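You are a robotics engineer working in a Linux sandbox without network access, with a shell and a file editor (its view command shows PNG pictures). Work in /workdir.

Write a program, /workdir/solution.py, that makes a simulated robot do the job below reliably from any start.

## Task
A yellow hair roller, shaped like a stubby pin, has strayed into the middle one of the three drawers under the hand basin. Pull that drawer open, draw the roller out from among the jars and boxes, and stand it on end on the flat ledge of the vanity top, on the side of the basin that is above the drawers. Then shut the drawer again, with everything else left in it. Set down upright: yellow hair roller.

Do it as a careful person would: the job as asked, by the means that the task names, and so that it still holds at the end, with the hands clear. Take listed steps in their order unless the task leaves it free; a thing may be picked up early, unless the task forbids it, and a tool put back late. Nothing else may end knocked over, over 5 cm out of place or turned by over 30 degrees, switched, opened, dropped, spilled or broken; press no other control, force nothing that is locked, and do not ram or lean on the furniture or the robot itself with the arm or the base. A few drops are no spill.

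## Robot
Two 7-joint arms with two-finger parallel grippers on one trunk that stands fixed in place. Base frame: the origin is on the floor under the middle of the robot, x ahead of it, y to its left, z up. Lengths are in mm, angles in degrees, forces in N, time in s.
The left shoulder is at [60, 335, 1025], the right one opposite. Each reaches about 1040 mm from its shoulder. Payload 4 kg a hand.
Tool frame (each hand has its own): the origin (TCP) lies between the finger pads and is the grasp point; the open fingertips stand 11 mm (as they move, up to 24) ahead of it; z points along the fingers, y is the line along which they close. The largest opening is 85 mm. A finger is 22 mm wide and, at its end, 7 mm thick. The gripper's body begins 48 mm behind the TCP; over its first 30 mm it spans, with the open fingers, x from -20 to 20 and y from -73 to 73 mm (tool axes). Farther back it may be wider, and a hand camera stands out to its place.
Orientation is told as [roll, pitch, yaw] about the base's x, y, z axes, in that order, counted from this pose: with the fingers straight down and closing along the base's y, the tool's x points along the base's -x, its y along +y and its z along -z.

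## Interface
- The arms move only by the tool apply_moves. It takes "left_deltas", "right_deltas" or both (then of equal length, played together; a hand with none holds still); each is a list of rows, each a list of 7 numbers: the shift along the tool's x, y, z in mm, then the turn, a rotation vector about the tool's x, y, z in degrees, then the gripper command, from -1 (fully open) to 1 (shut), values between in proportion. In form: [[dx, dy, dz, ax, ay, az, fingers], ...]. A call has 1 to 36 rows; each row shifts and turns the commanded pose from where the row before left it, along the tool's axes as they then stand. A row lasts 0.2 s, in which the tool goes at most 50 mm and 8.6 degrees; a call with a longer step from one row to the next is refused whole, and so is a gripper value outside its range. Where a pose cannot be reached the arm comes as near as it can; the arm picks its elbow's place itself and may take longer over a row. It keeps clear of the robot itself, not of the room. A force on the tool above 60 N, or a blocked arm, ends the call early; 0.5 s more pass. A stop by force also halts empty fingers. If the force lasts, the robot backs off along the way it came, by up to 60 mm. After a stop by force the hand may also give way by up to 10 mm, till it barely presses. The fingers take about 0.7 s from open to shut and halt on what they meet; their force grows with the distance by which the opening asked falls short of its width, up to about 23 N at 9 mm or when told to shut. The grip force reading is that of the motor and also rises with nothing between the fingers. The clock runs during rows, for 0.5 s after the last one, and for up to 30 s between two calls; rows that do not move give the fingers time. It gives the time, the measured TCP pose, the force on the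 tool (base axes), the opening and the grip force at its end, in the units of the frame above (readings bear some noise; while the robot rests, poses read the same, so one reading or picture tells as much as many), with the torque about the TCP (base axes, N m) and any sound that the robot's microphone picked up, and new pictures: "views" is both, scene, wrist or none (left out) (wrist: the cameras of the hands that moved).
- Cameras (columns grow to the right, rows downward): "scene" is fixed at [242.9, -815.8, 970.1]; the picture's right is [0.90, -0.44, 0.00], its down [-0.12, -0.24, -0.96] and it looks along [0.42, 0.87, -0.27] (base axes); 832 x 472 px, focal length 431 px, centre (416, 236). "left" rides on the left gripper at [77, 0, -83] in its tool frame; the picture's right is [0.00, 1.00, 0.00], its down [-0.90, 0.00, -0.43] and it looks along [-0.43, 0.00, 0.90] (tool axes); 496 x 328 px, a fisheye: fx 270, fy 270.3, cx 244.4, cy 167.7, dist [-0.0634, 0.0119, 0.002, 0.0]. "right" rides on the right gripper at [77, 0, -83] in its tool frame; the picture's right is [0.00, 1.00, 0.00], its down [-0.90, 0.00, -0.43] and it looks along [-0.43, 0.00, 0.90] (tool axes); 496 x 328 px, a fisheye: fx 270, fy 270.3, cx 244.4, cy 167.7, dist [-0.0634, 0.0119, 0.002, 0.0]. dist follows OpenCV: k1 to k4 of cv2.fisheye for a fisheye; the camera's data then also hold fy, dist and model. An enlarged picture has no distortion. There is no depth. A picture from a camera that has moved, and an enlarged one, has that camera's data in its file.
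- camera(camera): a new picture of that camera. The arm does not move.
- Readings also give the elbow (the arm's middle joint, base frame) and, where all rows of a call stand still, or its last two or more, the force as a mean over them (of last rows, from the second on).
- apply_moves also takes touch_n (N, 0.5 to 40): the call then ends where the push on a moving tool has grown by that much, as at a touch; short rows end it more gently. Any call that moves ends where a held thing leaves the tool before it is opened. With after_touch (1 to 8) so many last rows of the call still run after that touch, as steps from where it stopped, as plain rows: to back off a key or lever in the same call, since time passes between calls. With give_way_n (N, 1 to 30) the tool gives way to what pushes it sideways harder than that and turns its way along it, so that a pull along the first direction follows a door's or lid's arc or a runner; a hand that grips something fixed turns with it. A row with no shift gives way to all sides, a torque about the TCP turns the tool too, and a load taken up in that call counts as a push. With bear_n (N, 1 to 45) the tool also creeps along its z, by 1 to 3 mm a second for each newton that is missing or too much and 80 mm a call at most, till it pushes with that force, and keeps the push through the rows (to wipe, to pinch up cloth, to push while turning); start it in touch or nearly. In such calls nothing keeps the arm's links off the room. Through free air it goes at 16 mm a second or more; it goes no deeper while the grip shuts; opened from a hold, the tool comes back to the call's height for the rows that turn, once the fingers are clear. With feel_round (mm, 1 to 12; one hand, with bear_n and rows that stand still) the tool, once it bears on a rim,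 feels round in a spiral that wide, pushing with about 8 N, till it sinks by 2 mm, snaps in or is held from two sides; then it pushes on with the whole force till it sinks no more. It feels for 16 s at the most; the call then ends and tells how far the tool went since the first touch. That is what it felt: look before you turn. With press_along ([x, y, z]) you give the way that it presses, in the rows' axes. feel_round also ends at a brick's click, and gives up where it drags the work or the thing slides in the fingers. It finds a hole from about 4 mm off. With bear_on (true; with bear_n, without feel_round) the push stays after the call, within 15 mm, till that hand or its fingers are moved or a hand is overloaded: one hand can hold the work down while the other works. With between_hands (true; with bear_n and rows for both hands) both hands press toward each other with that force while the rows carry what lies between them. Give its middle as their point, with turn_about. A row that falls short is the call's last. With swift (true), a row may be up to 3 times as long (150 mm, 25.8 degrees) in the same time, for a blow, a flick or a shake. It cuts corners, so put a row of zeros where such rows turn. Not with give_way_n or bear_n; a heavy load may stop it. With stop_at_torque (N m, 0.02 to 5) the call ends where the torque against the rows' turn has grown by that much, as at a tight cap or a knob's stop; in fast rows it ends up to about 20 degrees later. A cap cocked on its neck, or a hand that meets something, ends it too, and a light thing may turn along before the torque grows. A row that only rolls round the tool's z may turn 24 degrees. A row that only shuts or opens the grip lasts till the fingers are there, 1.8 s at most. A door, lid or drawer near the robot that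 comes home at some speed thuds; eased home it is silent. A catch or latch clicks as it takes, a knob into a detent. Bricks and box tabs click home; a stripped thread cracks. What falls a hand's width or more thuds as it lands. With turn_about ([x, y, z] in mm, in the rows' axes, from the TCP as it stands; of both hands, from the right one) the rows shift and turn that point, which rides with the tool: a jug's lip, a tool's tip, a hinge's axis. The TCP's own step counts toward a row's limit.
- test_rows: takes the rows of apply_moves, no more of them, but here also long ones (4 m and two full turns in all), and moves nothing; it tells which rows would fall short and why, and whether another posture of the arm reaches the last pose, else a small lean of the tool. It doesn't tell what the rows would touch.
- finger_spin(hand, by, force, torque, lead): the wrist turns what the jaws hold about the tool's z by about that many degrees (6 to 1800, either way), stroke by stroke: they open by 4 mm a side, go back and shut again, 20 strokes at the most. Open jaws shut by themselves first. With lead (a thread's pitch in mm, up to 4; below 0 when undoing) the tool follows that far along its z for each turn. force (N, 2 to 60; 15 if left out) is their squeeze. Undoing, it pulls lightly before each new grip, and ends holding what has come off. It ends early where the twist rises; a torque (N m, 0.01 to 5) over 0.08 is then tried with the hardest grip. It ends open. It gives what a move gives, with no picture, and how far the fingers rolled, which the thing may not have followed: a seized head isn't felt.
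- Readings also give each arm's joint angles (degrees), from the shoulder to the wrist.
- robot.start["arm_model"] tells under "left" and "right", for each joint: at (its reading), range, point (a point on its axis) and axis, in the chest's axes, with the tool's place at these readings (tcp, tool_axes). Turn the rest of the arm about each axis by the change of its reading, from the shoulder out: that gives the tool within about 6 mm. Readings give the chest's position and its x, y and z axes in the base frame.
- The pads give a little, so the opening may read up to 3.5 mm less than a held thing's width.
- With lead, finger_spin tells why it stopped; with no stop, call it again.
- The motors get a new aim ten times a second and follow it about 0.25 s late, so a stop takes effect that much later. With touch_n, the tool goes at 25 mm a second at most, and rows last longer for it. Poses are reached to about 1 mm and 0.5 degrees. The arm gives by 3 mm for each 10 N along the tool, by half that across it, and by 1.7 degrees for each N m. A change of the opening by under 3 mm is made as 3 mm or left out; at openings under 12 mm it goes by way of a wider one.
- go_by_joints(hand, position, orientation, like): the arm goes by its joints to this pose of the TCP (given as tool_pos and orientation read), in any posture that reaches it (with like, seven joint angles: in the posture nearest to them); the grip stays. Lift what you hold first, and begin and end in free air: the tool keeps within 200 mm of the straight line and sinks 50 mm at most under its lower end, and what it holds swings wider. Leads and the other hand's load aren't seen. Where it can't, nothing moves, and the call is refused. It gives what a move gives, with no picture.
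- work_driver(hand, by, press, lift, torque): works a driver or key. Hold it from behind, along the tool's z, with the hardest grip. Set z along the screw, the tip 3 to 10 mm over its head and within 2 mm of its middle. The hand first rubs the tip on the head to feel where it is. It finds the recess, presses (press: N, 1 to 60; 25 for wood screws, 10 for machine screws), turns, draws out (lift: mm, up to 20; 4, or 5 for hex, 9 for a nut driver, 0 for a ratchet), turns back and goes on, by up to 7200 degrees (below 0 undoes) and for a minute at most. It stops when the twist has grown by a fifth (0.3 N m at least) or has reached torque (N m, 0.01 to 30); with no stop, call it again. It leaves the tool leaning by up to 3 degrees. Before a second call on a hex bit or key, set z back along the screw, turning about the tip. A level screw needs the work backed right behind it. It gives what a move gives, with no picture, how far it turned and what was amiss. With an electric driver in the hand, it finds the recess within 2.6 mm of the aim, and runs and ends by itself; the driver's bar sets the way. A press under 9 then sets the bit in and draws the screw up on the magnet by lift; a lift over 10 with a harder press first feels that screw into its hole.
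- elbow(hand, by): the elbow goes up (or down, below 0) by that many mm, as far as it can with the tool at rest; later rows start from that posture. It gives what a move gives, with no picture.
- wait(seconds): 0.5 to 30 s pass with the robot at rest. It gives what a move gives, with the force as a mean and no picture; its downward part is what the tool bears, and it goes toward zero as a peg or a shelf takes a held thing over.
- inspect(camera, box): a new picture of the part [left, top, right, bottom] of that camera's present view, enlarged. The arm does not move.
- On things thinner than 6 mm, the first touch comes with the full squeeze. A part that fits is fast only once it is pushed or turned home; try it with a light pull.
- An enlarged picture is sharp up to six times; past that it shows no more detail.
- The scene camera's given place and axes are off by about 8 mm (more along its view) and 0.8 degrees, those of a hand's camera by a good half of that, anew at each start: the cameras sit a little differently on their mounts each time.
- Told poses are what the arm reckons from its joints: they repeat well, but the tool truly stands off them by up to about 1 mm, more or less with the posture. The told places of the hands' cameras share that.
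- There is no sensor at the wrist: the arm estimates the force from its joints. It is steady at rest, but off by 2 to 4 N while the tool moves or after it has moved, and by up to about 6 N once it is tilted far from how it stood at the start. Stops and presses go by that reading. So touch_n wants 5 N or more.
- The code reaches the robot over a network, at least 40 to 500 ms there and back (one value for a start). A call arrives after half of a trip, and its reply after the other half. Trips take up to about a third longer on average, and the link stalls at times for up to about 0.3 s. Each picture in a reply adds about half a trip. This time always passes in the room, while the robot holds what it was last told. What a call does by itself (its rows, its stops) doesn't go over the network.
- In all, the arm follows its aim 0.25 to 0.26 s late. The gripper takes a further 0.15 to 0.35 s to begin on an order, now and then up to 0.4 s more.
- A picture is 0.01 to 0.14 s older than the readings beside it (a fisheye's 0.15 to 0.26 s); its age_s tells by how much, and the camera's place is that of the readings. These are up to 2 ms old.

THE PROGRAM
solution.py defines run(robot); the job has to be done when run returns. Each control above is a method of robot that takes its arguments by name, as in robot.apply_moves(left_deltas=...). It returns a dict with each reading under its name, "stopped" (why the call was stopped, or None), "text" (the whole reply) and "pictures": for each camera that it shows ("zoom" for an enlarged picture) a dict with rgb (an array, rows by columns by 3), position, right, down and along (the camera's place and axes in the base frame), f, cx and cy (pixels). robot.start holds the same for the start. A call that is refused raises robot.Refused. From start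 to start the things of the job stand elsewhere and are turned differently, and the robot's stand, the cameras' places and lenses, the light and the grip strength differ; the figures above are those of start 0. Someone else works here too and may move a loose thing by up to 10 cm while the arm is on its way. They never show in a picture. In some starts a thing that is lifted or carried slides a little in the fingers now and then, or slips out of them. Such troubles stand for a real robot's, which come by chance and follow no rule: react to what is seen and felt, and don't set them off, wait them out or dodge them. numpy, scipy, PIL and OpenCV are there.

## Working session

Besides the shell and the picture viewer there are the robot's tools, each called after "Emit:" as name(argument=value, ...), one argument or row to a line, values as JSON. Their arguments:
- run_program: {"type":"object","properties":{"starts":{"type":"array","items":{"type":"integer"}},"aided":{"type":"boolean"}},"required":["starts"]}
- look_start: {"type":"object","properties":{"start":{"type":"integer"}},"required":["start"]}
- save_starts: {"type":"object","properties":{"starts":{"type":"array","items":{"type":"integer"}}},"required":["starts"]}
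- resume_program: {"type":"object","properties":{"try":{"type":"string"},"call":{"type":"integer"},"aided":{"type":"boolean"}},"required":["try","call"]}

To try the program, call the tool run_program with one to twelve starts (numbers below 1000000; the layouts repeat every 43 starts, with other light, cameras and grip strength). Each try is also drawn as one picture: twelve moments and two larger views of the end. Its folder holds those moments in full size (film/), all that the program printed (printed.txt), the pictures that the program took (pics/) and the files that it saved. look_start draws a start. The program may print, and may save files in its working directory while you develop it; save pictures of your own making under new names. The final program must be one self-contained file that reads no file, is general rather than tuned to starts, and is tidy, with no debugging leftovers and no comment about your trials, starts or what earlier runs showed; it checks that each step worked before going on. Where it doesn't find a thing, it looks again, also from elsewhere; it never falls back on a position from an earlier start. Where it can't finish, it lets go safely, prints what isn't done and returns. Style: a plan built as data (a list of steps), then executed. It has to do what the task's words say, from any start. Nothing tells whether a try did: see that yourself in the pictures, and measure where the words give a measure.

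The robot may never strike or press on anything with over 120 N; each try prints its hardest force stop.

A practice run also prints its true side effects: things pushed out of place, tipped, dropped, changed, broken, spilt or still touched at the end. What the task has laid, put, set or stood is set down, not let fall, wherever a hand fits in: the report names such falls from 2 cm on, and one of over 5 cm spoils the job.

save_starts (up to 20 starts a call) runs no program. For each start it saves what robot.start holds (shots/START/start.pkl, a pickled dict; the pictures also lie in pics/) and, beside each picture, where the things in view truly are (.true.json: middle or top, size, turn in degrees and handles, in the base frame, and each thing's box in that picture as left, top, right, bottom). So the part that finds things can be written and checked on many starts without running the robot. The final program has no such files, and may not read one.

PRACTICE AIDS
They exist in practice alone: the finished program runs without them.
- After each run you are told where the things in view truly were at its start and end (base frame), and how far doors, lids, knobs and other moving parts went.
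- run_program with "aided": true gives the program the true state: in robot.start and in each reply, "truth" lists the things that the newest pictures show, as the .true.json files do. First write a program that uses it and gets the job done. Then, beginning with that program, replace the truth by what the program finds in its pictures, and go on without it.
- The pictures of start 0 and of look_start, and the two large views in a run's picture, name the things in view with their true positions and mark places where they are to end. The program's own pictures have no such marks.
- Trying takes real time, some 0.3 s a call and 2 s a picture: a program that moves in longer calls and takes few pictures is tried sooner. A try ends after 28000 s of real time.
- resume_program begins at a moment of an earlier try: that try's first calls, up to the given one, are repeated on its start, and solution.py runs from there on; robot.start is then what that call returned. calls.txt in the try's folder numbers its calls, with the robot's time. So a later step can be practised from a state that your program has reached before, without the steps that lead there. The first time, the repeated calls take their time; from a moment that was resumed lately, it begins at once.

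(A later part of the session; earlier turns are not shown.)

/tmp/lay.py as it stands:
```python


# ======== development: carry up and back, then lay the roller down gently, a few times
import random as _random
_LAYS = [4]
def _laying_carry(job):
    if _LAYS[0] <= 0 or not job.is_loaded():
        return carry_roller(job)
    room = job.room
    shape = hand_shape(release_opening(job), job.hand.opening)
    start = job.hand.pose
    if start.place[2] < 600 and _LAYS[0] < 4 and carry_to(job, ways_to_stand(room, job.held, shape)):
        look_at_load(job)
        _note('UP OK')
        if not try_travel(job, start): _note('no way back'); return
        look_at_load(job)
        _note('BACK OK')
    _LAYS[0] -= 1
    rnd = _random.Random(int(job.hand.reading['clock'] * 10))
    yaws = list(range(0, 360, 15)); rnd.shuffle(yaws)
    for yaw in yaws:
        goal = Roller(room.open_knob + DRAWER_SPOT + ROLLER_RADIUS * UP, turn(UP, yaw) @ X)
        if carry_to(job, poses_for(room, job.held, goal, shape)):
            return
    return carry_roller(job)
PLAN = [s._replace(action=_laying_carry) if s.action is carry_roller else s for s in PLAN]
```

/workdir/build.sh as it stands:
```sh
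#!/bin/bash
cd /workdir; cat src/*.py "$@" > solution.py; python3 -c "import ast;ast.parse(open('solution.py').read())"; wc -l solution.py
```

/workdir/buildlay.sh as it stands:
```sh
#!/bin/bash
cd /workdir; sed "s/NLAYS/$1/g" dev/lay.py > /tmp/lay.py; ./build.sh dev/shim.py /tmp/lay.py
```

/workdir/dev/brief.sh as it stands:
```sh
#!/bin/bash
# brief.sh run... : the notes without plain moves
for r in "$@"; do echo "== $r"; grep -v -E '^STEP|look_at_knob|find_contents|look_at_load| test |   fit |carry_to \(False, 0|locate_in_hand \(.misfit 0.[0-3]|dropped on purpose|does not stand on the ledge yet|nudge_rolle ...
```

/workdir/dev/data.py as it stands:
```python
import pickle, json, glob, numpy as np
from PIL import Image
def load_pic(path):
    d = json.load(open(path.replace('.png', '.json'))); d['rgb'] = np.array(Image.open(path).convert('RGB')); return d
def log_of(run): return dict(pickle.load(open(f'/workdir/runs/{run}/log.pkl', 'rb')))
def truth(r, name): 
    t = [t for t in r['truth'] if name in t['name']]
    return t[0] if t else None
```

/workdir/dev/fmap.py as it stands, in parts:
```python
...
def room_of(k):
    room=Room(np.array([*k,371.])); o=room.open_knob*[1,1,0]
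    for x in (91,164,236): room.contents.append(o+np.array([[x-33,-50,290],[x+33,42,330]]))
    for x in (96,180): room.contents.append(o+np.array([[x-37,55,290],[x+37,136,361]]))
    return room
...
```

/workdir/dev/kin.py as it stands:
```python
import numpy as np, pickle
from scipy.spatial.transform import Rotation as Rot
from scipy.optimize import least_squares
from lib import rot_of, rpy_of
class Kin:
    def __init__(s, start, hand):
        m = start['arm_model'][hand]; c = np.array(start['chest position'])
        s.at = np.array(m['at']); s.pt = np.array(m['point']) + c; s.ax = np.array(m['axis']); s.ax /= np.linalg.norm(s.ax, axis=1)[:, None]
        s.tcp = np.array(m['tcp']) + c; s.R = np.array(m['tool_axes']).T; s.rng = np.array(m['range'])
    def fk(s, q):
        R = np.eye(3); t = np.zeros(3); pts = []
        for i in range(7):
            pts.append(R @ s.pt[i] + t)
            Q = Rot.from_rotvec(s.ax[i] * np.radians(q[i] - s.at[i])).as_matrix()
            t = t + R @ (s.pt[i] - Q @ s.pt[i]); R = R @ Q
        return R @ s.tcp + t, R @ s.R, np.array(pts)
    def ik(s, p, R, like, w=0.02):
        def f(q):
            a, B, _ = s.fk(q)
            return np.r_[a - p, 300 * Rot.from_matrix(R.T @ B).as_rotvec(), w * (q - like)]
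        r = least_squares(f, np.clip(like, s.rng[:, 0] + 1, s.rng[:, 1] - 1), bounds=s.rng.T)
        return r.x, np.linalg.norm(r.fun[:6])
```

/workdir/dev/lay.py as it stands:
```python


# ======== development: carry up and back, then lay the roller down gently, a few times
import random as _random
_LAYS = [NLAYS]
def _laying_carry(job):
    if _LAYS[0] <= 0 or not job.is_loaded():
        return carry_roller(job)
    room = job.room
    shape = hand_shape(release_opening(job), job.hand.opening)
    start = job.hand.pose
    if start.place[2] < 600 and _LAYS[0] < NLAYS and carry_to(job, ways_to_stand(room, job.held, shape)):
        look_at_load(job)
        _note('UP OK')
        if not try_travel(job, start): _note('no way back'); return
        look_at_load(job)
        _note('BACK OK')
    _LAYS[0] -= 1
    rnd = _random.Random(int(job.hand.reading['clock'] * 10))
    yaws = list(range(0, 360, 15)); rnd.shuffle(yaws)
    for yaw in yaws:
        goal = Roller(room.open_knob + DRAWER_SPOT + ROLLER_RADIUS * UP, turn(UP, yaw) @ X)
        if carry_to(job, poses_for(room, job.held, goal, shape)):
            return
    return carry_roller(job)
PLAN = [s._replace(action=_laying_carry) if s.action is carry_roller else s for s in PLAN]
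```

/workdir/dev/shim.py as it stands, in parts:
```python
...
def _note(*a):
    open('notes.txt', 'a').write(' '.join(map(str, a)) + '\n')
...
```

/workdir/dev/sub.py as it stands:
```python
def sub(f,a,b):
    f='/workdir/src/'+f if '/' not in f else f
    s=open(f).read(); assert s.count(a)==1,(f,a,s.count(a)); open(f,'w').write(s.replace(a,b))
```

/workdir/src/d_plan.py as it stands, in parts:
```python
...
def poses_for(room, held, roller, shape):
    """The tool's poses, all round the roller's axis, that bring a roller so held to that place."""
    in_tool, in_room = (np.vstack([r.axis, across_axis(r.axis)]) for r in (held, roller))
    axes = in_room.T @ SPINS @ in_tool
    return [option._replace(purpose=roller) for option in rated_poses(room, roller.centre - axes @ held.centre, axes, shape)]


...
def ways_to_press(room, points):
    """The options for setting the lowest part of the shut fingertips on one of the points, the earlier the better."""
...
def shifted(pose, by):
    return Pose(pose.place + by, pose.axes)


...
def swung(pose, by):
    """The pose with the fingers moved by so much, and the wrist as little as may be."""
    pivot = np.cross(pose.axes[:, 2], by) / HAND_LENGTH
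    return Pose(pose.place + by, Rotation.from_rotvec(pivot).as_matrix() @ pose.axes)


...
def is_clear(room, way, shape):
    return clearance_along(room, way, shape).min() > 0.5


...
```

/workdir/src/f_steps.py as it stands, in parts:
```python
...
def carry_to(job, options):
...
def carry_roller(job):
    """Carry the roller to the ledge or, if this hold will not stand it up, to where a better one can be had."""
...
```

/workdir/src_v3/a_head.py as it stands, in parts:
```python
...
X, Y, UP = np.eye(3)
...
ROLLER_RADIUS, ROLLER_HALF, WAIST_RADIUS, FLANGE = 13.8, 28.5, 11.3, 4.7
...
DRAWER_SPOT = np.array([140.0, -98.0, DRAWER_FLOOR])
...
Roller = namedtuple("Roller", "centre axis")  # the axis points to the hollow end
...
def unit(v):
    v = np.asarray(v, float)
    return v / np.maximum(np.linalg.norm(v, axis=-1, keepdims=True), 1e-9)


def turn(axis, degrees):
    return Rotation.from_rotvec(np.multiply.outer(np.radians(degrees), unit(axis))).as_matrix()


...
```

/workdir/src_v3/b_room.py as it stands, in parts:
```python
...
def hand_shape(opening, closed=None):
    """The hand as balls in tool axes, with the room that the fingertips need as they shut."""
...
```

```bash
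cd /workdir; W=170 dev/brief.sh 024_start6 024_start15 | head -30; grep -c carry_to runs/024_start6/notes.txt
```

```text
== 024_start6
 loc a[ 0 0 100], rel, [132, -136, -52], 0.21, 3 t0
 hold c[-1. 0. 20] a[ 50 0 -87], open 48 cost 5, clear, ([4])) 
 locate_in_hand (0.46, c[542 -21 343] a[ 0 -21 98] t0
 to c[806 -22 808] a[ 0 0 100] [-30., -30., 0.], head 135)) 
 loc a[ 0 0 100], rel, [403, -137, 438], 0.19, 2 t0
== 024_start15
 loc a[ 0 0 100], rel, [116, -118, -52], 0.29, 3 t0
 hold c[-6. 0. 20.] a[ 60 0 -80], open 48 cost 4, clear, ([4.])) 
 to c[852 -71 808] a[ 0 0 100] [-18., -32., 0.], head 150)) 
 loc a[ 0 0 100], rel, [392, -129, 438], 0.22, 2 t0
25
```

```bash
cd /workdir; python3 - <<'EOF'
import sys; sys.path.insert(0,'dev')
from sub import sub
sub('/workdir/dev/lay.py', """    return carry_roller(job)
PLAN""", """    for yaw in yaws:
        d = turn(UP, yaw) @ X
        goal = Roller(room.open_knob + DRAWER_SPOT + 31 * UP - 20 * d, unit(np.cos(0.66) * UP + np.sin(0.66) * d))
        if carry_to(job, poses_for(room, job.held, goal, shape)):
            _note('TIPPING', yaw)
            return
    return carry_roller(job)
PLAN""")
EOF
./buildlay.sh 4
```

```text
1233 solution.py
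```

Emit:
run_program(
  starts=[6,15,17,20],
  aided=true,
)

```text
start 6: the program ran to its end; ended at 384 s after 260 calls; force stops 0; side effects: none; picture: runs/025_start6/film.png
truly, at the start (base frame, mm): vanity second drawer middle [863.0, 107.0, 344.0], slid to 0.0 (shut 0.0, open 288.0); vanity top top [931.0, -23.0, 780.0], turned -90.0 degrees
truly, at the end (base frame, mm): vanity second drawer middle [863.0, 107.0, 344.0], slid to 0.0 (shut 0.0, open 288.0); yellow hair roller middle [804.0, -23.0, 808.0], turned 112.0 degrees; vanity top top [931.0, -23.0, 780.0], turned -90.0 degrees; vanity top drawer middle [852.0, 107.0, 541.0], slid to 0.0 (shut 0.0, open 288.0); rose soap middle [914.0, 207.0, 510.0], turned -89.0 degrees; vanity door middle [732.0, 459.0, 372.0], turned to 0.0 degrees (shut 0.0, open 92.0)
truly, parts that move: vanity second drawer slides from 0 (shut) to 288 (open) mm: 0 at the start, 0 to 288 on the way, 0 at the end; vanity top drawer slides from 0 (shut) to 288 (open) mm: 0 at the start, 0 to 0 on the way, 0 at the end; vanity door turns from 0 (shut) to 92 (open) degrees: 0 at the start, 0 to 0 on the way, 0 at the end; vanity lowest drawer slides from 0 (shut) to 288 (open) mm: 0 at the start, 0 to 0 on the way, 0 at the end; basin mixer lever turns from 0 (shut) to 26 (open) degrees: -0 at the start, -0 to -0 on the way, -0 at the end
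Could not check that it stands: the roller does not stand on the ledge yet.
Could not carry it to the ledge: stopped in row 10 (left hand): the held thing left the tool; the commanded pose is now the measured one.
Could not grasp the roller: the roller sits askew in the fingers.
Could not find the roller: stopped in row 1 (left hand): the held thing left the tool; the commanded pose is now the measured one.
Could not check that it stands: the roller does not stand on the ledge yet.
Could not check that it stands: the roller does not stand on the ledge yet.
The roller stands on the ledge and the drawer is shut.

start 15: the program ran to its end; ended at 983 s after 606 calls; force stops 0; side effects: none; picture: runs/025_start15/film.png
truly, at the start (base frame, mm): vanity second drawer middle [913.0, 57.0, 344.0], slid to 0.0 (shut 0.0, open 288.0); vanity top top [981.0, -73.0, 780.0], turned -90.0 degrees
truly, at the end (base frame, mm): vanity second drawer middle [625.0, 57.0, 344.0], slid to 288.0 (shut 0.0, open 288.0); yellow hair roller middle [536.0, -75.0, 321.0], turned 155.0 degrees; vanity top top [981.0, -73.0, 780.0], turned -90.0 degrees; vanity top drawer middle [902.0, 57.0, 541.0], slid to 0.0 (shut 0.0, open 288.0); lid middle [650.0, 161.0, 354.0], turned -53.0 degrees; cotton buds middle [634.0, 56.0, 310.0], turned -87.0 degrees; cotton buds middle [706.0, 55.0, 310.0], turned -88.0 degrees; lid middle [566.0, 159.0, 354.0], turned -54.0 degrees; cotton buds middle [561.0, 58.0, 310.0], turned -90.0 degrees; sticking plasters middle [812.0, -40.0, 340.0], turned -90.0 degrees; sticking plasters middle [812.0, 60.0, 340.0], turned -90.0 degrees; cold cream middle [650.0, 161.0, 324.0], turned -53.0 degrees; cold cream middle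 [566.0, 159.0, 324.0], turned -54.0 degrees; sticking plasters middle [812.0, 160.0, 340.0], turned -90.0 degrees
truly, parts that move: vanity second drawer slides from 0 (shut) to 288 (open) mm: 0 at the start, 0 to 288 on the way, 288 at the end; vanity top drawer slides from 0 (shut) to 288 (open) mm: 0 at the start, 0 to 0 on the way, 0 at the end; vanity door turns from 0 (shut) to 92 (open) degrees: 0 at the start, 0 to 0 on the way, 0 at the end; vanity lowest drawer slides from 0 (shut) to 288 (open) mm: 0 at the start, 0 to 0 on the way, 0 at the end
er: there was no room for the fingers round the roller.
Could not grasp the roller: there was no room for the fingers round the roller.
Could not grasp the roller: there was no room for the fingers round the roller.
Could not grasp the roller: there was no room for the fingers round the roller.
Could not grasp the roller: there was no room for the fingers round the roller.
Could not grasp the roller: there was no room for the fingers round the roller.
Could not grasp the roller: there was no room for the fingers round the roller.
Could not grasp the roller: there was no room for the fingers round the roller.
Could not grasp the roller: there was no room for the fingers round the roller.
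Could not grasp the roller: there was no room for the fingers round the roller.
Could not grasp the roller: there was no room for the fingers round the roller.
Could not grasp the roller: there was no room for the fingers round the roller.
Could not grasp the roller: there was no room for the fingers round the roller.
Could not grasp the roller: there was no room for the fingers round the roller.
Could not grasp the roller: there was no room for the fingers round the roller.
Could not grasp the roller: there was no room for the fingers round the roller.
Could not grasp the roller: there was no room for the fingers round the roller.
Could not grasp the roller: there was no room for the fingers round the roller.
Could not grasp the roller: there was no room for the fingers round the roller.
Could not grasp the roller: there was no room for the fingers round the roller.
Could not grasp the roller: there was no room for the fingers round the roller.
Could not grasp the roller: there was no room for the fingers round the roller.
Could not grasp the roller: there was no room for the fingers round the roller.
Could not grasp the roller: there was no room for the fingers round the roller.
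Could not grasp the roller: there was no room for the fingers round the roller.
Could not grasp the roller: there was no room for the fingers round the roller.
Could not grasp the roller: there was no room for the fingers round the roller.
Could not grasp the roller: there was no room for the fingers round the roller.
Could not grasp the roller: there was no room for the fingers round the roller.
Not done: find the roller; grasp the roller; carry it to the ledge; set it down; look at it again; check that it stands; return to the drawer; take the knob again; push the drawer shut; withdraw the hand

start 17: the program ran to its end; ended at 406 s after 264 calls; force stops 0; side effects: none; picture: runs/025_start17/film.png
truly, at the start (base frame, mm): vanity second drawer middle [813.0, 7.0, 344.0], slid to 0.0 (shut 0.0, open 288.0); vanity top top [881.0, -123.0, 780.0], turned -90.0 degrees
truly, at the end (base frame, mm): vanity second drawer middle [813.0, 7.0, 344.0], slid to 0.0 (shut 0.0, open 288.0); yellow hair roller middle [718.0, -117.0, 808.0], turned 36.0 degrees; vanity top top [881.0, -123.0, 780.0], turned -90.0 degrees; vanity top drawer middle [802.0, 7.0, 541.0], slid to 0.0 (shut 0.0, open 288.0); rose soap middle [864.0, 107.0, 510.0], turned -89.0 degrees; vanity door middle [682.0, 359.0, 372.0], turned to 0.0 degrees (shut 0.0, open 92.0)
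truly, parts that move: vanity second drawer slides from 0 (shut) to 288 (open) mm: 0 at the start, 0 to 288 on the way, 0 at the end; vanity top drawer slides from 0 (shut) to 288 (open) mm: 0 at the start, 0 to 0 on the way, 0 at the end; vanity door turns from 0 (shut) to 92 (open) degrees: 0 at the start, 0 to 0 on the way, 0 at the end; vanity lowest drawer slides from 0 (shut) to 288 (open) mm: 0 at the start, 0 to 0 on the way, 0 at the end; basin mixer lever turns from 0 (shut) to 26 (open) degrees: -0 at the start, -0 to -0 on the way, -0 at the end
Could not check that it stands: the roller does not stand on the ledge yet.
Could not grasp the roller: the roller hangs at the fingertips.
Could not check that it stands: the roller does not stand on the ledge yet.
Could not carry it to the ledge: stopped in row 3 (left hand): the held thing left the tool; the commanded pose is now the measured one.
Could not check that it stands: the roller does not stand on the ledge yet.
Could not carry it to the ledge: stopped in row 6 (left hand): the held thing left the tool; the commanded pose is now the measured one.
The roller stands on the ledge and the drawer is shut.

start 20: the program ran to its end; ended at 273 s after 177 calls; force stops 0; side effects: none; picture: runs/025_start20/film.png
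truly, at the start (base frame, mm): vanity second drawer middle [863.0, 57.0, 344.0], slid to 0.0 (shut 0.0, open 288.0); vanity top top [931.0, -73.0, 780.0], turned -90.0 degrees
truly, at the end (base frame, mm): vanity second drawer middle [863.0, 57.0, 344.0], slid to 0.0 (shut 0.0, open 288.0); yellow hair roller middle [766.0, -66.0, 808.0], turned 149.0 degrees; vanity top top [931.0, -73.0, 780.0], turned -90.0 degrees; vanity top drawer middle [852.0, 57.0, 541.0], slid to 0.0 (shut 0.0, open 288.0); rose soap middle [914.0, 157.0, 510.0], turned -89.0 degrees; vanity door middle [732.0, 409.0, 372.0], turned to 0.0 degrees (shut 0.0, open 92.0)
truly, parts that move: vanity second drawer slides from 0 (shut) to 288 (open) mm: 0 at the start, 0 to 288 on the way, 0 at the end; vanity top drawer slides from 0 (shut) to 288 (open) mm: 0 at the start, 0 to 0 on the way, 0 at the end; vanity door turns from 0 (shut) to 92 (open) degrees: 0 at the start, 0 to 0 on the way, 0 at the end; vanity lowest drawer slides from 0 (shut) to 288 (open) mm: 0 at the start, 0 to 0 on the way, 0 at the end; basin mixer lever turns from 0 (shut) to 26 (open) degrees: -0 at the start, -0 to -0 on the way, -0 at the end
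Could not check that it stands: the roller does not stand on the ledge yet.
Could not check that it stands: the roller does not stand on the ledge yet.
Could not set it down: the roller has turned in the fingers.
Could not set it down: the roller has turned in the fingers.
The roller stands on the ledge and the drawer is shut.
```

```bash
cd /workdir; W=170 dev/brief.sh 025_start6 025_start17 025_start20; W=170 dev/brief.sh 025_start15 | head -40
```

```text
== 025_start6
 loc a[ 0 0 100], rel, [132, -137, -52], 0.21, 3 t0
 hold c[-1 0. 20] a[ 71 0 -71], open 48 cost 6, clear, ([4])) 
 to c[572 2 321. ] a[-59 16 79] [-24., 7., 0.], head 14)) 
TIPPING 165
 loc a[-86 52 0], rel, [140, -102, -67], 0.28, 3 t90
 hold c[-5 0. 17] a[-97 0 -26], open 36 cost 11, clear, ([4])) 
 to c[806 -22 808] a[ 0 0 100] [ 20., -73., 0.], head 15)) 
UP OK
BACK OK
FAILED carry it to the ledge : stopped in row 10 the held thing left the tool
 loc a[-71 71 0], rel, [139, -108, -67], 0.29, 3 t90
 hold c[ 9 0. 21] a[-97 0 -26], open 36 cost 12, clear, ([4])) 
 locate_in_hand (0.57, c[555 -1 340] a[-70 71 3] t90
FAILED grasp the roller : the roller sits askew in the fingers
FAILED find the roller : stopped in row 1 the held thing left the tool
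 loc a[-70 71 0], rel, [140, -106, -67], 0.27, 3 t90
 hold c[-9 1 19. ] a[ 98 -19 0], open 54 cost 16, clear, ([9])) 
 to c[773 -19 808] a[ 0 0 100] [-45., -77., 0.], head 150)) 
UP OK
BACK OK
 to c[553 7 303] a[ 0 100 0] [-4., 0., 0.], head 270)) 
 loc a[ 0 100 0], rel, [141, -98, -67], 0.29, 3 t90
 hold c[-1 0. 19] a[ 93 0 -37], open 48 cost 6, clear, ([19])) 
 to c[806 -22 808] a[ 0 0 100] [-49., -48., 0.], head 135)) 
UP OK
BACK OK
 to c[553 7 303] a[26 97 0] [-23., 6., 0.], head 255)) 
 loc a[26 97 0], rel, [142, -100, -67], 0.29, 3 t90
 hold c[-1 0. 19] a[ 93 0 -37], open 48 cost 6, clear, ([15])) 
 to c[806 -22 808] a[ 0 0 100] [-48., -48., 0.], head 135)) 
 loc a[ 0 0 100], rel, [393, -128, 438], 0.20, 2 t0
== 025_start17
 loc a[ 0 0 100], rel, [107, -95, -52], 0.23, 3 t0
 hold c[-1. 0. 16] a[ 50 0 -87], open 48 cost 2, clear, ([14])) 
 to c[479 -90 321. ] a[61 0 79] [-13., 13., 0.], head 154)) 
TIPPING 0
 loc a[ 99 -10 0], rel, [144, -103, -67], 0.34, 3 t90
 hold c[ 0. 0. 19.] a[ 0 -100 0], open 77 cost 7, clear, ([17])) 
FAILED grasp the roller : the roller hangs at the fingertips
 loc a[ 99 -10 0], rel, [144, -103, -67], 0.32, 3 t90
 hold c[ 0. 0. 19.] a[ 0 100 0], open 77 cost 7, clear, ([25])) 
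 to c[499 -90 303] a[-100 0 0] [-30., 0., 0.], head 90)) 
 loc a[100 0 0], rel, [140, -98, -67], 0.33, 3 t90
 hold c[ 0. 0. 12.] a[ 0 100 0], open 77 cost 4, clear, ([13])) 
FAILED carry it to the ledge : stopped in row 3 the held thing left the tool
 loc a[98 21 0], rel, [139, -97, -67], 0.34, 3 t90
 hold c[ 0. 0. 12.] a[ 0 100 0], open 77 cost 4, clear, ([13])) 
 to c[499 -90 303] a[-97 -26 0] [-29., -8., 0.], head 105)) 
 loc a[97 26 0], rel, [140, -96, -67], 0.34, 3 t90
 hold c[-17. 0. 19.] a[100 0 0], open 48 cost 11, clear, ([3])) 
FAILED carry it to the ledge : stopped in row 6 the held thing left the tool
 loc a[93 37 0], rel, [161, -85, -67], 0.33, 3 t90
 hold c[-2. 0. 19.] a[100 0 0], open 48 cost 6, clear, ([2])) 
 locate_in_hand (0.46, c[517 -78 335] a[93 37 -1] t90
 to c[ 719 -117 808] a[ 0 0 100] [ 12., -90., 0.], head 188)) 
 loc a[ 0 0 100], rel, [360, -123, 438], 0.22, 2 t0
== 025_start20
 loc a[ 0 0 100], rel, [115, -108, -52], 0.21, 3 t0
 hold c[-1 0. 13] a[ 60 0 -80], open 48 cost 1, clear, ([10])) 
 to c[529 -35 321. ] a[ 59 -16 79] [-12., 6., 0.], head 147)) 
TIPPING 345
 loc a[-92 40 0], rel, [135, -102, -67], 0.31, 3 t90
 hold c[-5 1 17] a[-95 19 -25], open 44 cost 18, clear, ([4])) 
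 to c[801 -71. 808] a[ 0 0 100] [ 19., -74., 0.], head 15)) 
UP OK
BACK OK
 to c[548 -41. 303] a[-87 50 0] [-14., -8., 0.], head 151)) 
 loc a[ 87 -50 0], rel, [142, -99, -67], 0.30, 3 t90
 hold c[-16 0. 14] a[97 0 26], open 36 cost 14, clear, ([2])) 
 hold c[-16 0. 14] a[97 0 26], open 36 cost 14, clear, ([4])) 
 to c[768 -68. 808] a[ 0 0 100] [ 0., -105., 0.], head 180)) 
UP OK
BACK OK
 to c[548 -41. 303] a[ 71 -71 0] [-21., -0., 0.], head 137)) 
FAILED set it down : the roller has turned in the fingers
 to c[548 -41. 303] a[-71 -71 0] [ 5., -15., 0.], head 226)) 
FAILED set it down : the roller has turned in the fingers
 to c[768 -68. 808] a[ 0 0 100] [ -27., -101., 0.], head 165)) 
 loc a[ 0 0 100], rel, [358, -122, 438], 0.20, 2 t0
== 025_start15
 loc a[ 0 0 100], rel, [117, -119, -52], 0.26, 3 t0
 hold c[-6. 0. 20.] a[ 60 0 -80], open 48 cost 4, clear, ([5])) 
FAILED carry it to the ledge : stopped in row 12 the held thing left the tool
 loc a[-52 -27 81], rel, [80, -130, -52], 0.32, 3 t36
FAILED grasp the roller : NUDGE
 loc a[-52 -27 81], rel, [80, -130, -52], 0.32, 3 t36
FAILED grasp the roller : NUDGE
 loc a[-52 -28 81], rel, [80, -130, -52], 0.33, 3 t36
FAILED grasp the roller : NUDGE
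 loc a[-52 -27 81], rel, [80, -130, -52], 0.33, 3 t36
FAILED grasp the roller : NUDGE
 loc a[-52 -28 81], rel, [79, -130, -53], 0.29, 3 t36
FAILED grasp the roller : NUDGE
 loc a[-52 -28 81], rel, [80, -129, -52], 0.36, 3 t36
FAILED grasp the roller : NUDGE
 loc a[-52 -27 81], rel, [80, -129, -52], 0.34, 3 t36
FAILED grasp the roller : NUDGE
 loc a[-53 -28 80], rel, [80, -130, -53], 0.35, 3 t36
FAILED grasp the roller : NUDGE
 loc a[-52 -27 81], rel, [80, -130, -52], 0.32, 3 t36
FAILED grasp the roller : NUDGE
 loc a[-52 -27 81], rel, [80, -130, -52], 0.32, 3 t36
FAILED grasp the roller : NUDGE
 loc a[-52 -28 81], rel, [80, -130, -52], 0.32, 3 t36
FAILED grasp the roller : NUDGE
 loc a[-53 -28 80], rel, [80, -130, -52], 0.32, 3 t36
FAILED grasp the roller : NUDGE
 loc a[-52 -27 81], rel, [80, -130, -52], 0.33, 3 t36
FAILED grasp the roller : NUDGE
 loc a[-52 -28 81], rel, [80, -130, -53], 0.33, 3 t36
FAILED grasp the roller : NUDGE
 loc a[-52 -27 81], rel, [80, -130, -52], 0.34, 3 t36
FAILED grasp the roller : NUDGE
 loc a[-52 -28 81], rel, [80, -130, -52], 0.31, 3 t36
FAILED grasp the roller : NUDGE
 loc a[-52 -27 81], rel, [81, -130, -52], 0.34, 3 t36
FAILED grasp the roller : NUDGE
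 loc a[-52 -28 81], rel, [80, -130, -53], 0.33, 3 t36
FAILED grasp the roller : NUDGE
```

```bash
cd /workdir; sed -n 28,75p runs/025_start15/notes.txt | cut -c1-220; ls runs/025_start15/pics | sed -n 30,70p | tr '\n' ' '; cat dev/mont.py
```

```text
    34 apply 1 t 56.2 [648.4, -3.6, 600.6] [-0.2, 25.1, 89.9] F [0.7, 0.3, 0.3] w 48.4 J [  0  89 -52  59  43  41  54] 
    36 apply 6 t 59.0 [582.0, -12.2, 394.9] [0.1, 37.0, 82.4] F [0.0, 1.7, -2.0] w 48.4 J [ -2 118 -63  41  41  38  88] 
   hover_over_roller ('hold', 'c[-6.  0. 20.] a[ 60   0 -80]', 'open 48 cost 4.0', 'clear', array([5.2])) cpu 2.4
   fit c[574.5 -63.5 318.5] a[  0   0 100] shift [-0.7 -1.3  0. ] misfit 0.21 TRUE ([574.0, -64.0, 318.0], 'tilt', 0, 'yaw', 158.0)
    39 apply 1 t 61.3 [579.8, -23.6, 381.4] [-0.1, 36.9, 82.7] F [1.9, 0.2, 0.3] w 48.4 J [  0 120 -64  38  40  38  89] 
    40 apply 14 t 65.0 [575.0, -56.9, 338.1] [0.4, 37.1, 82.5] F [1.1, 1.6, -0.2] w 48.4 J [ 13 126 -72  17  34  45  99] 
    41 apply 1 t 67.0 [574.9, -56.6, 338.0] [0.4, 37.1, 82.6] F [0.9, 1.5, 0.1] w 26.9 J [ 12 126 -72  17  34  45  99] 
    42 apply 3 t 68.5 [573.8, -56.7, 372.6] [0.5, 37.0, 82.5] F [0.9, 0.9, -2.2] w 26.9 J [  6 121 -66  32  38  39  91] 
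   locate_in_hand ('misfit 0.10', 'c[572.6 -64.3 351.8] a[  1   1 100]', 'TRUE', ([573.0, -64.0, 353.0], 'tilt', 0, 'yaw', 157.0)) cpu 0.0
   look_at_load ('c[572.6 -64.3 351.8] a[  1   1 100]', 'held', 'c[-6.4  0.  21.2] a[ 60   0 -80]', 'TRUE', ([573.0, -64.0, 353.0], 'tilt', 0, 'yaw', 157.0)) cpu 0.0
STEP carry it to the ledge
   carry_to (False, 0, False) cpu 0.0
   carry_to (False, 0, False) cpu 0.0
   carry_to (False, 0, False) cpu 0.0
   carry_to (False, 0, False) cpu 0.0
   carry_to (False, 0, False) cpu 0.0
   carry_to (False, 0, False) cpu 0.0
   carry_to (False, 0, False) cpu 0.0
   carry_to (False, 0, False) cpu 0.0
   carry_to (False, 0, False) cpu 0.0
   carry_to (False, 0, False) cpu 0.0
   carry_to (False, 0, False) cpu 0.0
   carry_to (False, 0, False) cpu 0.0
   carry_to (False, 0, False) cpu 0.0
   carry_to (False, 0, False) cpu 0.0
   carry_to (False, 0, False) cpu 0.0
   carry_to (False, 0, False) cpu 0.0
   carry_to (False, 0, False) cpu 0.0
   carry_to (False, 0, False) cpu 0.0
   carry_to (False, 0, False) cpu 0.0
   carry_to (False, 0, False) cpu 0.0
   carry_to (False, 0, False) cpu 0.0
   carry_to (False, 0, False) cpu 0.0
   carry_to (False, 0, False) cpu 0.0
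   carry_to (False, 0, False) cpu 0.0
   carry_to (False, 0, False) cpu 0.0
   carry_to (False, 0, False) cpu 0.0
   carry_to (False, 0, False) cpu 0.0
   carry_to (False, 0, False) cpu 0.0
   carry_to (False, 0, False) cpu 0.0
   carry_to (False, 0, False) cpu 0.0
    46 apply 30 t 73.2 [577.8, -53.2, 505.8] [15.8, 28.1, 120.2] F [-0.2, 0.1, -1.0] w 0.0 J [  3  96 -42  65  28  21  38] stopped in row 12 (left hand): the held thing left the tool; the commanded pose is now the measur
FAILED carry it to the ledge : stopped in row 12 (left hand): the held thing left the tool; the commanded pose is now the
STEP find the roller
    48 apply 22 t 79.1 [607.6, -3.6, 621.3] [0.0, 0.1, -0.1] F [-1.8, -0.1, -1.0] w 0.0 J [ 14  83 -47  56  56  61 122] 
    49 apply 1 t 81.0 [607.8, -3.2, 621.1] [0.0, 0.1, 0.0] F [-1.7, 0.2, -1.0] w 85.0 J [ 14  83 -47  56  56  61 122] 
    53 apply 4 t 84.4 [628.1, 126.9, 601.4] [-0.2, 0.1, 0.0] F [-0.7, -0.4, 0.1] w 85.0 J [  0  82 -45  66  60  54 127] 
    57 apply 17 t 90.4 [649.1, -2.2, 600.3] [0.0, 24.9, 89.8] F [-0.1, 2.5, -1.0] w 85.0 J [  2  86 -45  59  33  39  60] 
035_zoom.png 039_left.json 039_left.png 040_zoom.json 040_zoom.png 045_left.json 045_left.png 046_zoom.json 046_zoom.png 053_left.json 053_left.png 054_zoom.json 054_zoom.png 062_left.json 062_left.png 063_zoom.json 063_zoom.png 067_left.json 067_left.png 068_zoom.json 068_zoom.png 072_left.json 072_left.png 073_zoom.json 073_zoom.png 080_left.json 080_left.png 081_zoom.json 081_zoom.png 084_left.json 084_left.png 085_zoom.json 085_zoom.png 089_left.json 089_left.png 090_zoom.json 090_zoom.png 097_left.json 097_left.png 098_zoom.json 098_zoom.png import sys
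from PIL import Image, ImageDraw
def mont(files, out, cols=3, w=560):
    ims=[Image.open(f).convert('RGB') for f in files]
    ims=[m.resize((w,int(m.height*w/m.width)),Image.LANCZOS) for m in ims]
    h=max(m.height for m in ims); rows=(len(ims)+cols-1)//cols
    W=Image.new('RGB',(w*cols,h*rows))
    for i,(m,f) in enumerate(zip(ims,files)):
        ImageDraw.Draw(m).text((3,3),'/'.join(f.split('/')[-3:]),fill=(255,0,0))
        W.paste(m,(w*(i%cols),h*(i//cols)))
    W.save(out)
if __name__=='__main__':
    mont(sys.argv[4:],sys.argv[1],int(sys.argv[2]),int(sys.argv[3]))
```

```bash
cd /workdir; sed -n 76,100p runs/025_start15/notes.txt | cut -c1-220; P=runs/025_start15/pics; python3 dev/mont.py dev/out.png 3 480 $P/062_left.png $P/067_left.png $P/072_left.png $P/063_zoom.png $P/068_zoom.png $P/073_zoom.png
```

```text
   find_contents [[71, 136, -43, 46], [143, 208, -46, 46], [215, 280, -46, 43], [71, 145, 56, 139], [152, 226, 56, 139]] cpu 0.0
   locate_roller ('c[538.  -72.6 318.5] a[-52 -27  81]', 'rel', [80.0, -130.0, -52.0], 'misfit 0.32', 3, 'TRUE', ([536.0, -75.0, 321.0], 'tilt', 36, 'yaw', 155.0)) cpu 1.0
STEP grasp the roller
    60 apply 1 t 96.4 [648.8, -2.3, 600.3] [-0.1, 24.9, 90.1] F [0.4, 2.1, -0.6] w 0.0 J [  1  86 -45  59  33  38  59] 
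   nudge_roller  cpu 0.1
FAILED grasp the roller : there was no room for the fingers round the roller
STEP find the roller
    62 apply 17 t 101.4 [607.4, -3.2, 621.4] [0.1, -0.1, -0.3] F [-0.9, -0.7, -1.1] w 0.0 J [ 15  83 -46  56  56  60 122] 
    63 apply 1 t 103.5 [607.8, -2.9, 621.0] [0.1, 0.0, -0.2] F [-0.4, -0.5, -1.2] w 85.0 J [ 15  83 -46  56  56  60 122] 
    67 apply 4 t 106.8 [627.9, 127.6, 601.5] [-0.1, 0.0, -0.2] F [1.2, -0.8, -1.2] w 85.0 J [  0  82 -45  66  59  54 127] 
    71 apply 17 t 112.7 [649.2, -3.1, 601.2] [-0.2, 24.9, 90.4] F [0.4, 0.9, -0.1] w 85.0 J [  2  86 -44  59  32  38  59] 
   find_contents [[71, 136, -43, 46], [143, 208, -46, 46], [215, 280, -46, 43], [71, 145, 56, 139], [152, 226, 56, 139]] cpu 0.0
   locate_roller ('c[538.2 -72.3 318.9] a[-52 -27  81]', 'rel', [80.0, -130.0, -52.0], 'misfit 0.32', 3, 'TRUE', ([536.0, -75.0, 321.0], 'tilt', 36, 'yaw', 155.0)) cpu 1.2
STEP grasp the roller
    74 apply 1 t 118.7 [649.1, -2.9, 601.1] [-0.3, 25.0, 90.3] F [0.5, 0.8, -0.3] w 0.0 J [  2  86 -44  59  32  38  59] 
   nudge_roller  cpu 0.1
FAILED grasp the roller : there was no room for the fingers round the roller
STEP find the roller
    76 apply 17 t 123.7 [608.1, -3.2, 621.4] [0.2, 0.3, -0.1] F [0.6, 0.0, -1.3] w 0.0 J [ 15  83 -46  55  55  61 123] 
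    77 apply 1 t 125.7 [608.3, -3.2, 621.4] [0.2, 0.3, -0.2] F [-0.1, 0.0, -0.6] w 85.0 J [ 15  83 -46  55  55  61 123] 
    81 apply 4 t 128.9 [627.5, 126.9, 600.6] [-0.2, -0.1, -0.2] F [-0.5, -0.8, -0.1] w 85.0 J [  0  81 -44  67  59  54 127] 
    85 apply 17 t 135.0 [650.1, -2.0, 600.3] [0.1, 24.7, 90.3] F [0.2, 0.5, -2.0] w 85.0 J [  2  86 -44  59  31  39  60] 
   find_contents [[71, 136, -43, 46], [143, 211, -46, 46], [215, 280, -46, 43], [71, 145, 56, 139], [152, 226, 56, 139]] cpu 0.0
   locate_roller ('c[538.3 -72.4 318.8] a[-52 -28  81]', 'rel', [80.0, -130.0, -52.0], 'misfit 0.33', 3, 'TRUE', ([536.0, -75.0, 321.0], 'tilt', 36, 'yaw', 155.0)) cpu 1.7
STEP grasp the roller
```

View /workdir/dev/out.png

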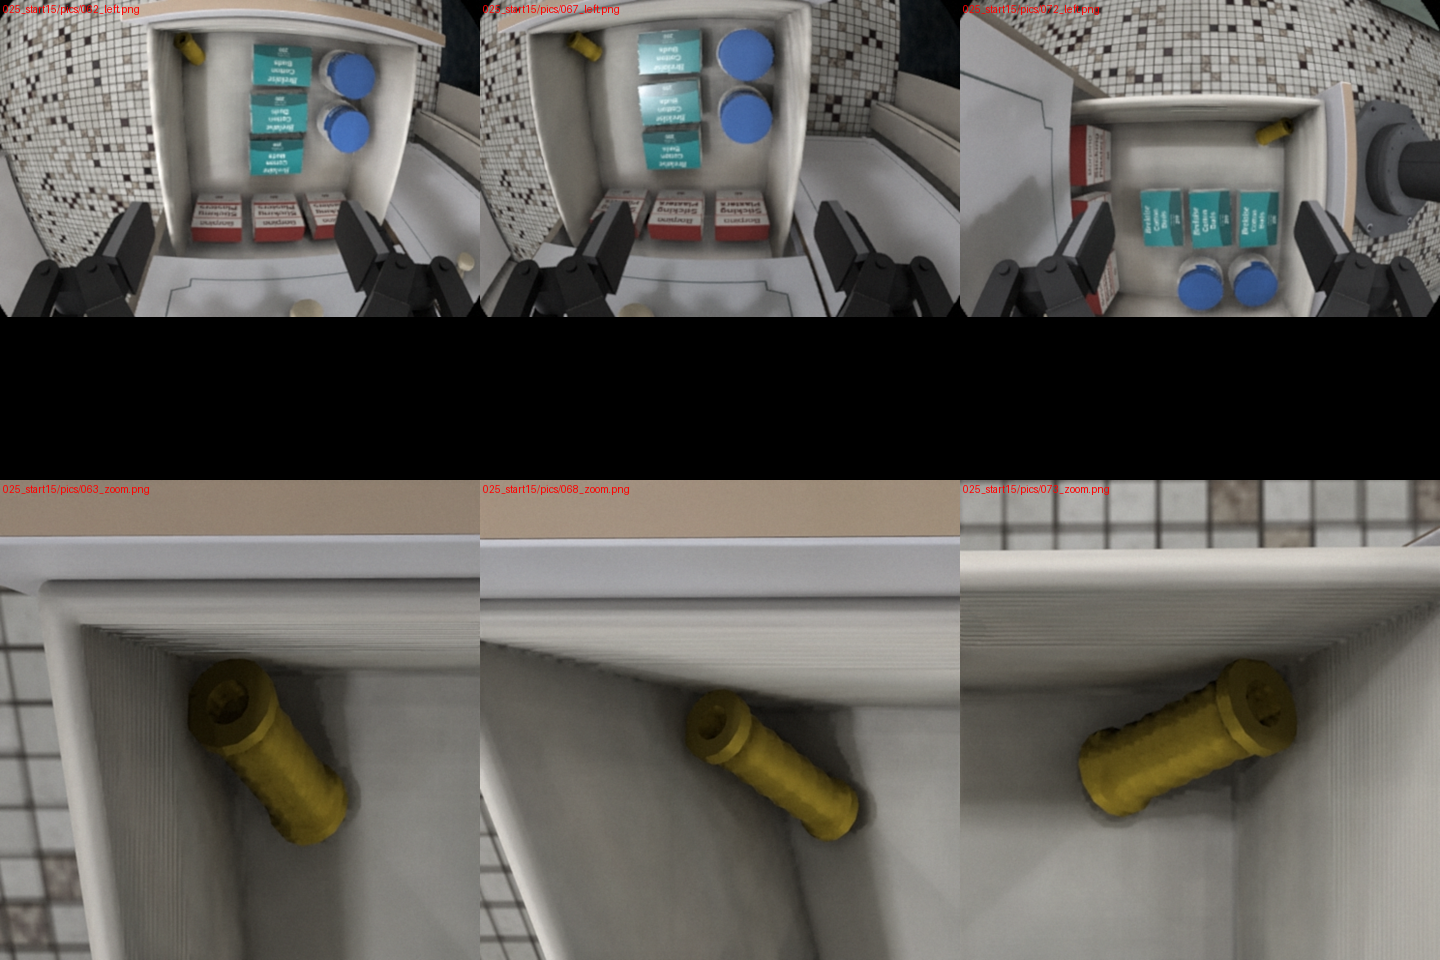

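```bash
cd /workdir/dev; cat common.py fmap.py follow.py | cut -c1-220; cat > t12.py <<'EOF'
from harness import *
room=room_of((748,57))
r=Roller(room.open_knob+[80,-130,-52],unit([-52,-27,81]))
centre,axis=r
n=unit(UP-axis[2]*axis)
drag = 36 * unit((room.open_knob+DRAWER_SPOT - centre) * [1, 1, 0])
for s in (12,0,-12,-24):
    p=centre+s*axis+n*ROLLER_RADIUS
    opts=list(ways_to_press(room,[p]))
    print(s,(p-room.open_knob).round(),len(opts),[is_clear(room,[shifted(o.pose,30*UP),o.pose,swung(o.pose,drag)],hand_shape(0)) for o in opts])
EOF
python3 -W ignore t12.py
```

```text
import sys,time; sys.path.insert(0,'/workdir/dev')
from data import *
exec(''.join(open(f).read() for f in sorted(glob.glob('/workdir/src/*.py'))))
np.set_printoptions(precision=1,suppress=True,linewidth=200)
def off_of(log):
    r=log['far']; return camera_offset(View(r['pictures']['left']), np.array(r['left_tool_pos']), tool_axes(*r['left_orientation']), r['left_width'])
def view(pic, off):
    ax=np.array([pic['right'],pic['down'],pic['along']]); 
    R=ax.T@np.array([[0,1,0],[-0.9026,0,-0.4305],[-0.4305,0,0.9026]])
    return View(pic,R@off)
def sight(v):
    p=yellow_patch(v,[[-1e4]*3,[1e4]*3]); return Sighting(v,v.rays(p[np.linspace(0,len(p)-1,70).astype(int)]))
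from common import *
from multiprocessing import Pool
def room_of(k):
    room=Room(np.array([*k,371.])); o=room.open_knob*[1,1,0]
    for x in (91,164,236): room.contents.append(o+np.array([[x-33,-50,290],[x+33,42,330]]))
    for x in (96,180): room.contents.append(o+np.array([[x-37,55,290],[x+37,136,361]]))
    return room
def fits(room,r):
    pts=r.centre+np.array([s*28.5*r.axis+t*13.8*np.cross(UP,r.axis) for s in(-1,0,1) for t in(-1,1)])
    return room.distance(pts).min()>-3
def one(a):
    k,x,y,yaw=a; room=room_of(k); r=Roller(room.open_knob+[x,y,-81+13.8],turn(UP,yaw)@X)
    if not fits(room,r): return ' '
    g=ways_to_grip(room,r)
    if not g: return '.'
    c,p,h=g[0]; st=bool(ways_to_stand(room,h.after,hand_shape(h.opening,h.width)))
    cl=room.clearance(p.place[None],p.axes[None],hand_shape(h.opening,h.width))[0]
    return ('S' if cl>3 else 's') if st else ('E' if h.width>40 else 'L') if cl>3 else ('e' if h.width>40 else 'l')
if __name__=='__main__':
    XS=eval(sys.argv[3])
    with Pool(2) as p:
        for k in eval(sys.argv[1]):
            t=time.time(); print(k,' '.join('x=%-10d'%x for x in XS))
            for y in eval(sys.argv[2]):
                res=p.map(one,[(k,x,y,yaw) for x in XS for yaw in range(0,360,30)])
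                print('y=%-7d'%y,' '.join(''.join(res[i:i+12]) for i in range(0,len(res),12)),'%.0fs'%(time.time()-t),flush=True)
from common import *
from kin import Kin
K=Kin(pickle.load(open('/workdir/shots/14/start.pkl','rb')),'left')
def jac(q):
    R=np.eye(3); t=np.zeros(3); P=[];A=[]
    for i in range(7):
        P.append(R@K.pt[i]+t); A.append(R@K.ax[i])
        Q=Rotation.from_rotvec(K.ax[i]*np.radians(q[i]-K.at[i])).as_matrix()
        t=t+R@(K.pt[i]-Q@K.pt[i]); R=R@Q
    p=R@K.tcp+t; P=np.array(P);A=np.array(A)
    return p,R@K.R,np.vstack([np.cross(A,p-P).T/1000,A.T]),P
def follow(q,way,w=np.ones(7),null=0.0,q0=None,step=10,swing=2):
    q=np.array(q,float); p,R,J,_=jac(q); out=[]
    for pose in subdivide([Pose(p,R),*way],step,swing)[1:]:
        for it in range(3):
            p,R,J,_=jac(q)
            e=np.r_[(pose.place-p)/1000,Rotation.from_matrix(pose.axes@R.T).as_rotvec()]
            Jw=J*w; pinv=w[:,None]*Jw.T@np.linalg.inv(Jw@Jw.T+1e-5*np.eye(6))
            dq=np.degrees(pinv@e)
            if null and it==0: dq+=(np.eye(7)-pinv@J)@(null*(q0-q))
            q=q+dq
        out.append(q)
    return np.array(out)
def P(p,o): return Pose(np.array(p,float),tool_axes(*o))
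if __name__=='__main__':
    cases=[([26,46,-33,124,97,41,41],P([560,104,561],[0,-35,0]),[19,79,-21,106,139,50,23]),
    ([19,79,-21,106,139,50,23],P([688,105,427],[0,-22,0]),[40,98,35,61,99,-18,27]),
    ([28,80,-22,109,134,55,17],P([634,61,426],[0,-22,0]),[25,93,-9,67,94,17,65]),
    ([22,79,-20,94,128,41,33],P([738,56,427],[0,-22,0]),[17,104,-32,36,73,33,116]),
    ([27,80,-27,127,135,55,8],P([580,176,601],[0,0,0]),[34,71,31,84,130,-39,20]),
    ([32,79,-30,121,127,53,12],P([529,130,600],[0,0,0]),[-1,76,-42,89,68,44,108]),
    ([14,76,-44,79,62,50,103],P([549,0,601],[0,25,90]),[0,79,-40,84,41,21,44]),
    ([0,79,-40,84,41,21,44],P([496,-13,392],[0,30,90]),[2,105,-36,71,48,6,50]),
    ([41,107,35,55,72,-9,48],P([547,106,370],[0,-32,0]),[73,116,50,84,24,-28,60]),
    ([28,102,-8,60,118,22,41],P([368,59,372],[0,-30,0]),[37,107,-22,97,144,62,5])]
    for q,p,r in cases: print(np.round(follow(q,[p])[-1]).astype(int),r)
12 [  84. -128.  -34.] 2 [np.True_, np.True_]
0 [  90. -125.  -44.] 2 [np.True_, np.True_]
-12 [  96. -122.  -54.] 2 [np.True_, np.True_]
-24 [ 102. -118.  -63.] 4 [np.True_, np.True_, np.True_, np.True_]
```

```bash
cd /workdir; grep -E "locate_roller|look_at_load|hover_over|carry_to \(True|FAILED|OK|TIPP" runs/025_start20/notes.txt | sed "s/array//g; s/'//g; s/cpu.*//; s/\.[0-9]\b//g; s/  */ /g" | cut -c1-190
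```

```text
 locate_roller (c[523 -50 318] a[ 0 0 100], rel, [115, -108, -52], misfit 0.21, 3, TRUE, ([522, -51, 318], tilt, 0, yaw, 69)) 
 hover_over_roller (hold, c[-1 0. 13] a[ 60 0 -80], open 48 cost 1, clear, ([10])) 
 look_at_load (c[522 -52 352. ] a[ 0 0 100], held, c[-0 -0. 15] a[ 60 0 -80], TRUE, ([523, -52, 353], tilt, 0, yaw, 69)) 
 carry_to (True, 4, (c[529 -35 321. ] a[ 59 -16 79], lean, ([-12., 6., 0.]), head 147)) 
TIPPING 345
 look_at_load (c[529. -37 355] a[ 56 -13 82], held, c[-0 -0. 16] a[ 55 0 -83], TRUE, ([529, -36, 357], tilt, 38, yaw, 130)) 
 locate_roller (c[543 -45 303] a[-92 40 0], rel, [135, -102, -67], misfit 0.31, 3, TRUE, ([542, -46, 303], tilt, 90, yaw, 67)) 
FAILED check that it stands : the roller does not stand on the ledge yet
 hover_over_roller (hold, c[-5 1 17] a[-95 19 -25], open 44 cost 18, clear, ([4])) 
 look_at_load (c[543 -44 337] a[-82 57 -2], held, c[-4. 0. 19] a[-97 0 -24], TRUE, ([544, -45, 338], tilt, 90, yaw, 57)) 
 carry_to (True, 17, (c[801 -71. 808] a[ 0 0 100], lean, ([ 19., -74., 0.]), head 15)) 
 look_at_load (c[801 -71 844] a[ 1 0 -100], held, c[-5 -0. 20] a[97 0 24], TRUE, ([801, -71, 843], tilt, 178, yaw, -145)) 
UP OK
 look_at_load (c[543 -45. 337] a[-83 56 -3], held, c[-4 -0. 19] a[-97 0 -24], TRUE, ([544, -45, 339], tilt, 90, yaw, 57)) 
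BACK OK
 carry_to (True, 1, (c[548 -41. 303] a[-87 50 0], lean, ([-14., -8., 0.]), head 151)) 
 look_at_load (c[548 -40 338] a[-86 50 0], held, c[-4 0. 19] a[-97 0 -24], TRUE, ([549, -41, 340], tilt, 92, yaw, 57)) 
 locate_roller (c[551. -41 303] a[ 87 -50 0], rel, [142, -99, -67], misfit 0.30, 3, TRUE, ([549, -42, 303], tilt, 90, yaw, 61)) 
FAILED check that it stands : the roller does not stand on the ledge yet
 hover_over_roller (hold, c[-16 0. 14] a[97 0 26], open 36 cost 14, clear, ([2])) 
 hover_over_roller (hold, c[-16 0. 14] a[97 0 26], open 36 cost 14, clear, ([4])) 
 look_at_load (c[548 -39 336] a[ 87 -50 0], held, c[-17 -0. 16] a[97 0 26], TRUE, ([549, -40, 338], tilt, 90, yaw, 61)) 
 carry_to (True, 8, (c[768 -68. 808] a[ 0 0 100], lean, ([ 0., -105., 0.]), head 180)) 
 look_at_load (c[768. -69. 843] a[ 0 0 100], held, c[-18 -0. 17] a[97 0 26], TRUE, ([767, -68, 843], tilt, 1, yaw, 165)) 
UP OK
 look_at_load (c[548 -38 336] a[ 87 -49 0], held, c[-18 -0. 16] a[97 0 25], TRUE, ([549, -39, 338], tilt, 90, yaw, 61)) 
BACK OK
 carry_to (True, 1, (c[548 -41. 303] a[ 71 -71 0], lean, ([-21., -0., 0.]), head 137)) 
 look_at_load (c[548 -41. 338] a[-71 71 0], held, c[-17 -0. 16. ] a[-97 0 -25], TRUE, ([549, -41, 340], tilt, 90, yaw, 45)) 
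FAILED set it down : the roller has turned in the fingers
 carry_to (True, 1, (c[548 -41. 303] a[-71 -71 0], lean, ([ 5., -15., 0.]), head 226)) 
 look_at_load (c[548 -41 338] a[71 70 0], held, c[-17 -0. 16] a[97 0 25], TRUE, ([548, -40, 339], tilt, 90, yaw, 135)) 
FAILED set it down : the roller has turned in the fingers
 carry_to (True, 8, (c[768 -68. 808] a[ 0 0 100], lean, ([ -27., -101., 0.]), head 165)) 
 look_at_load (c[767 -65 844] a[ -1 0 100], held, c[-17 -0. 16] a[97 0 25], TRUE, ([767, -65, 844], tilt, 1, yaw, 149)) 
 locate_roller (c[766 -64 808] a[ 0 0 100], rel, [358, -122, 438], misfit 0.20, 2, TRUE, ([766, -66, 808], tilt, 0, yaw, 149)) 
```

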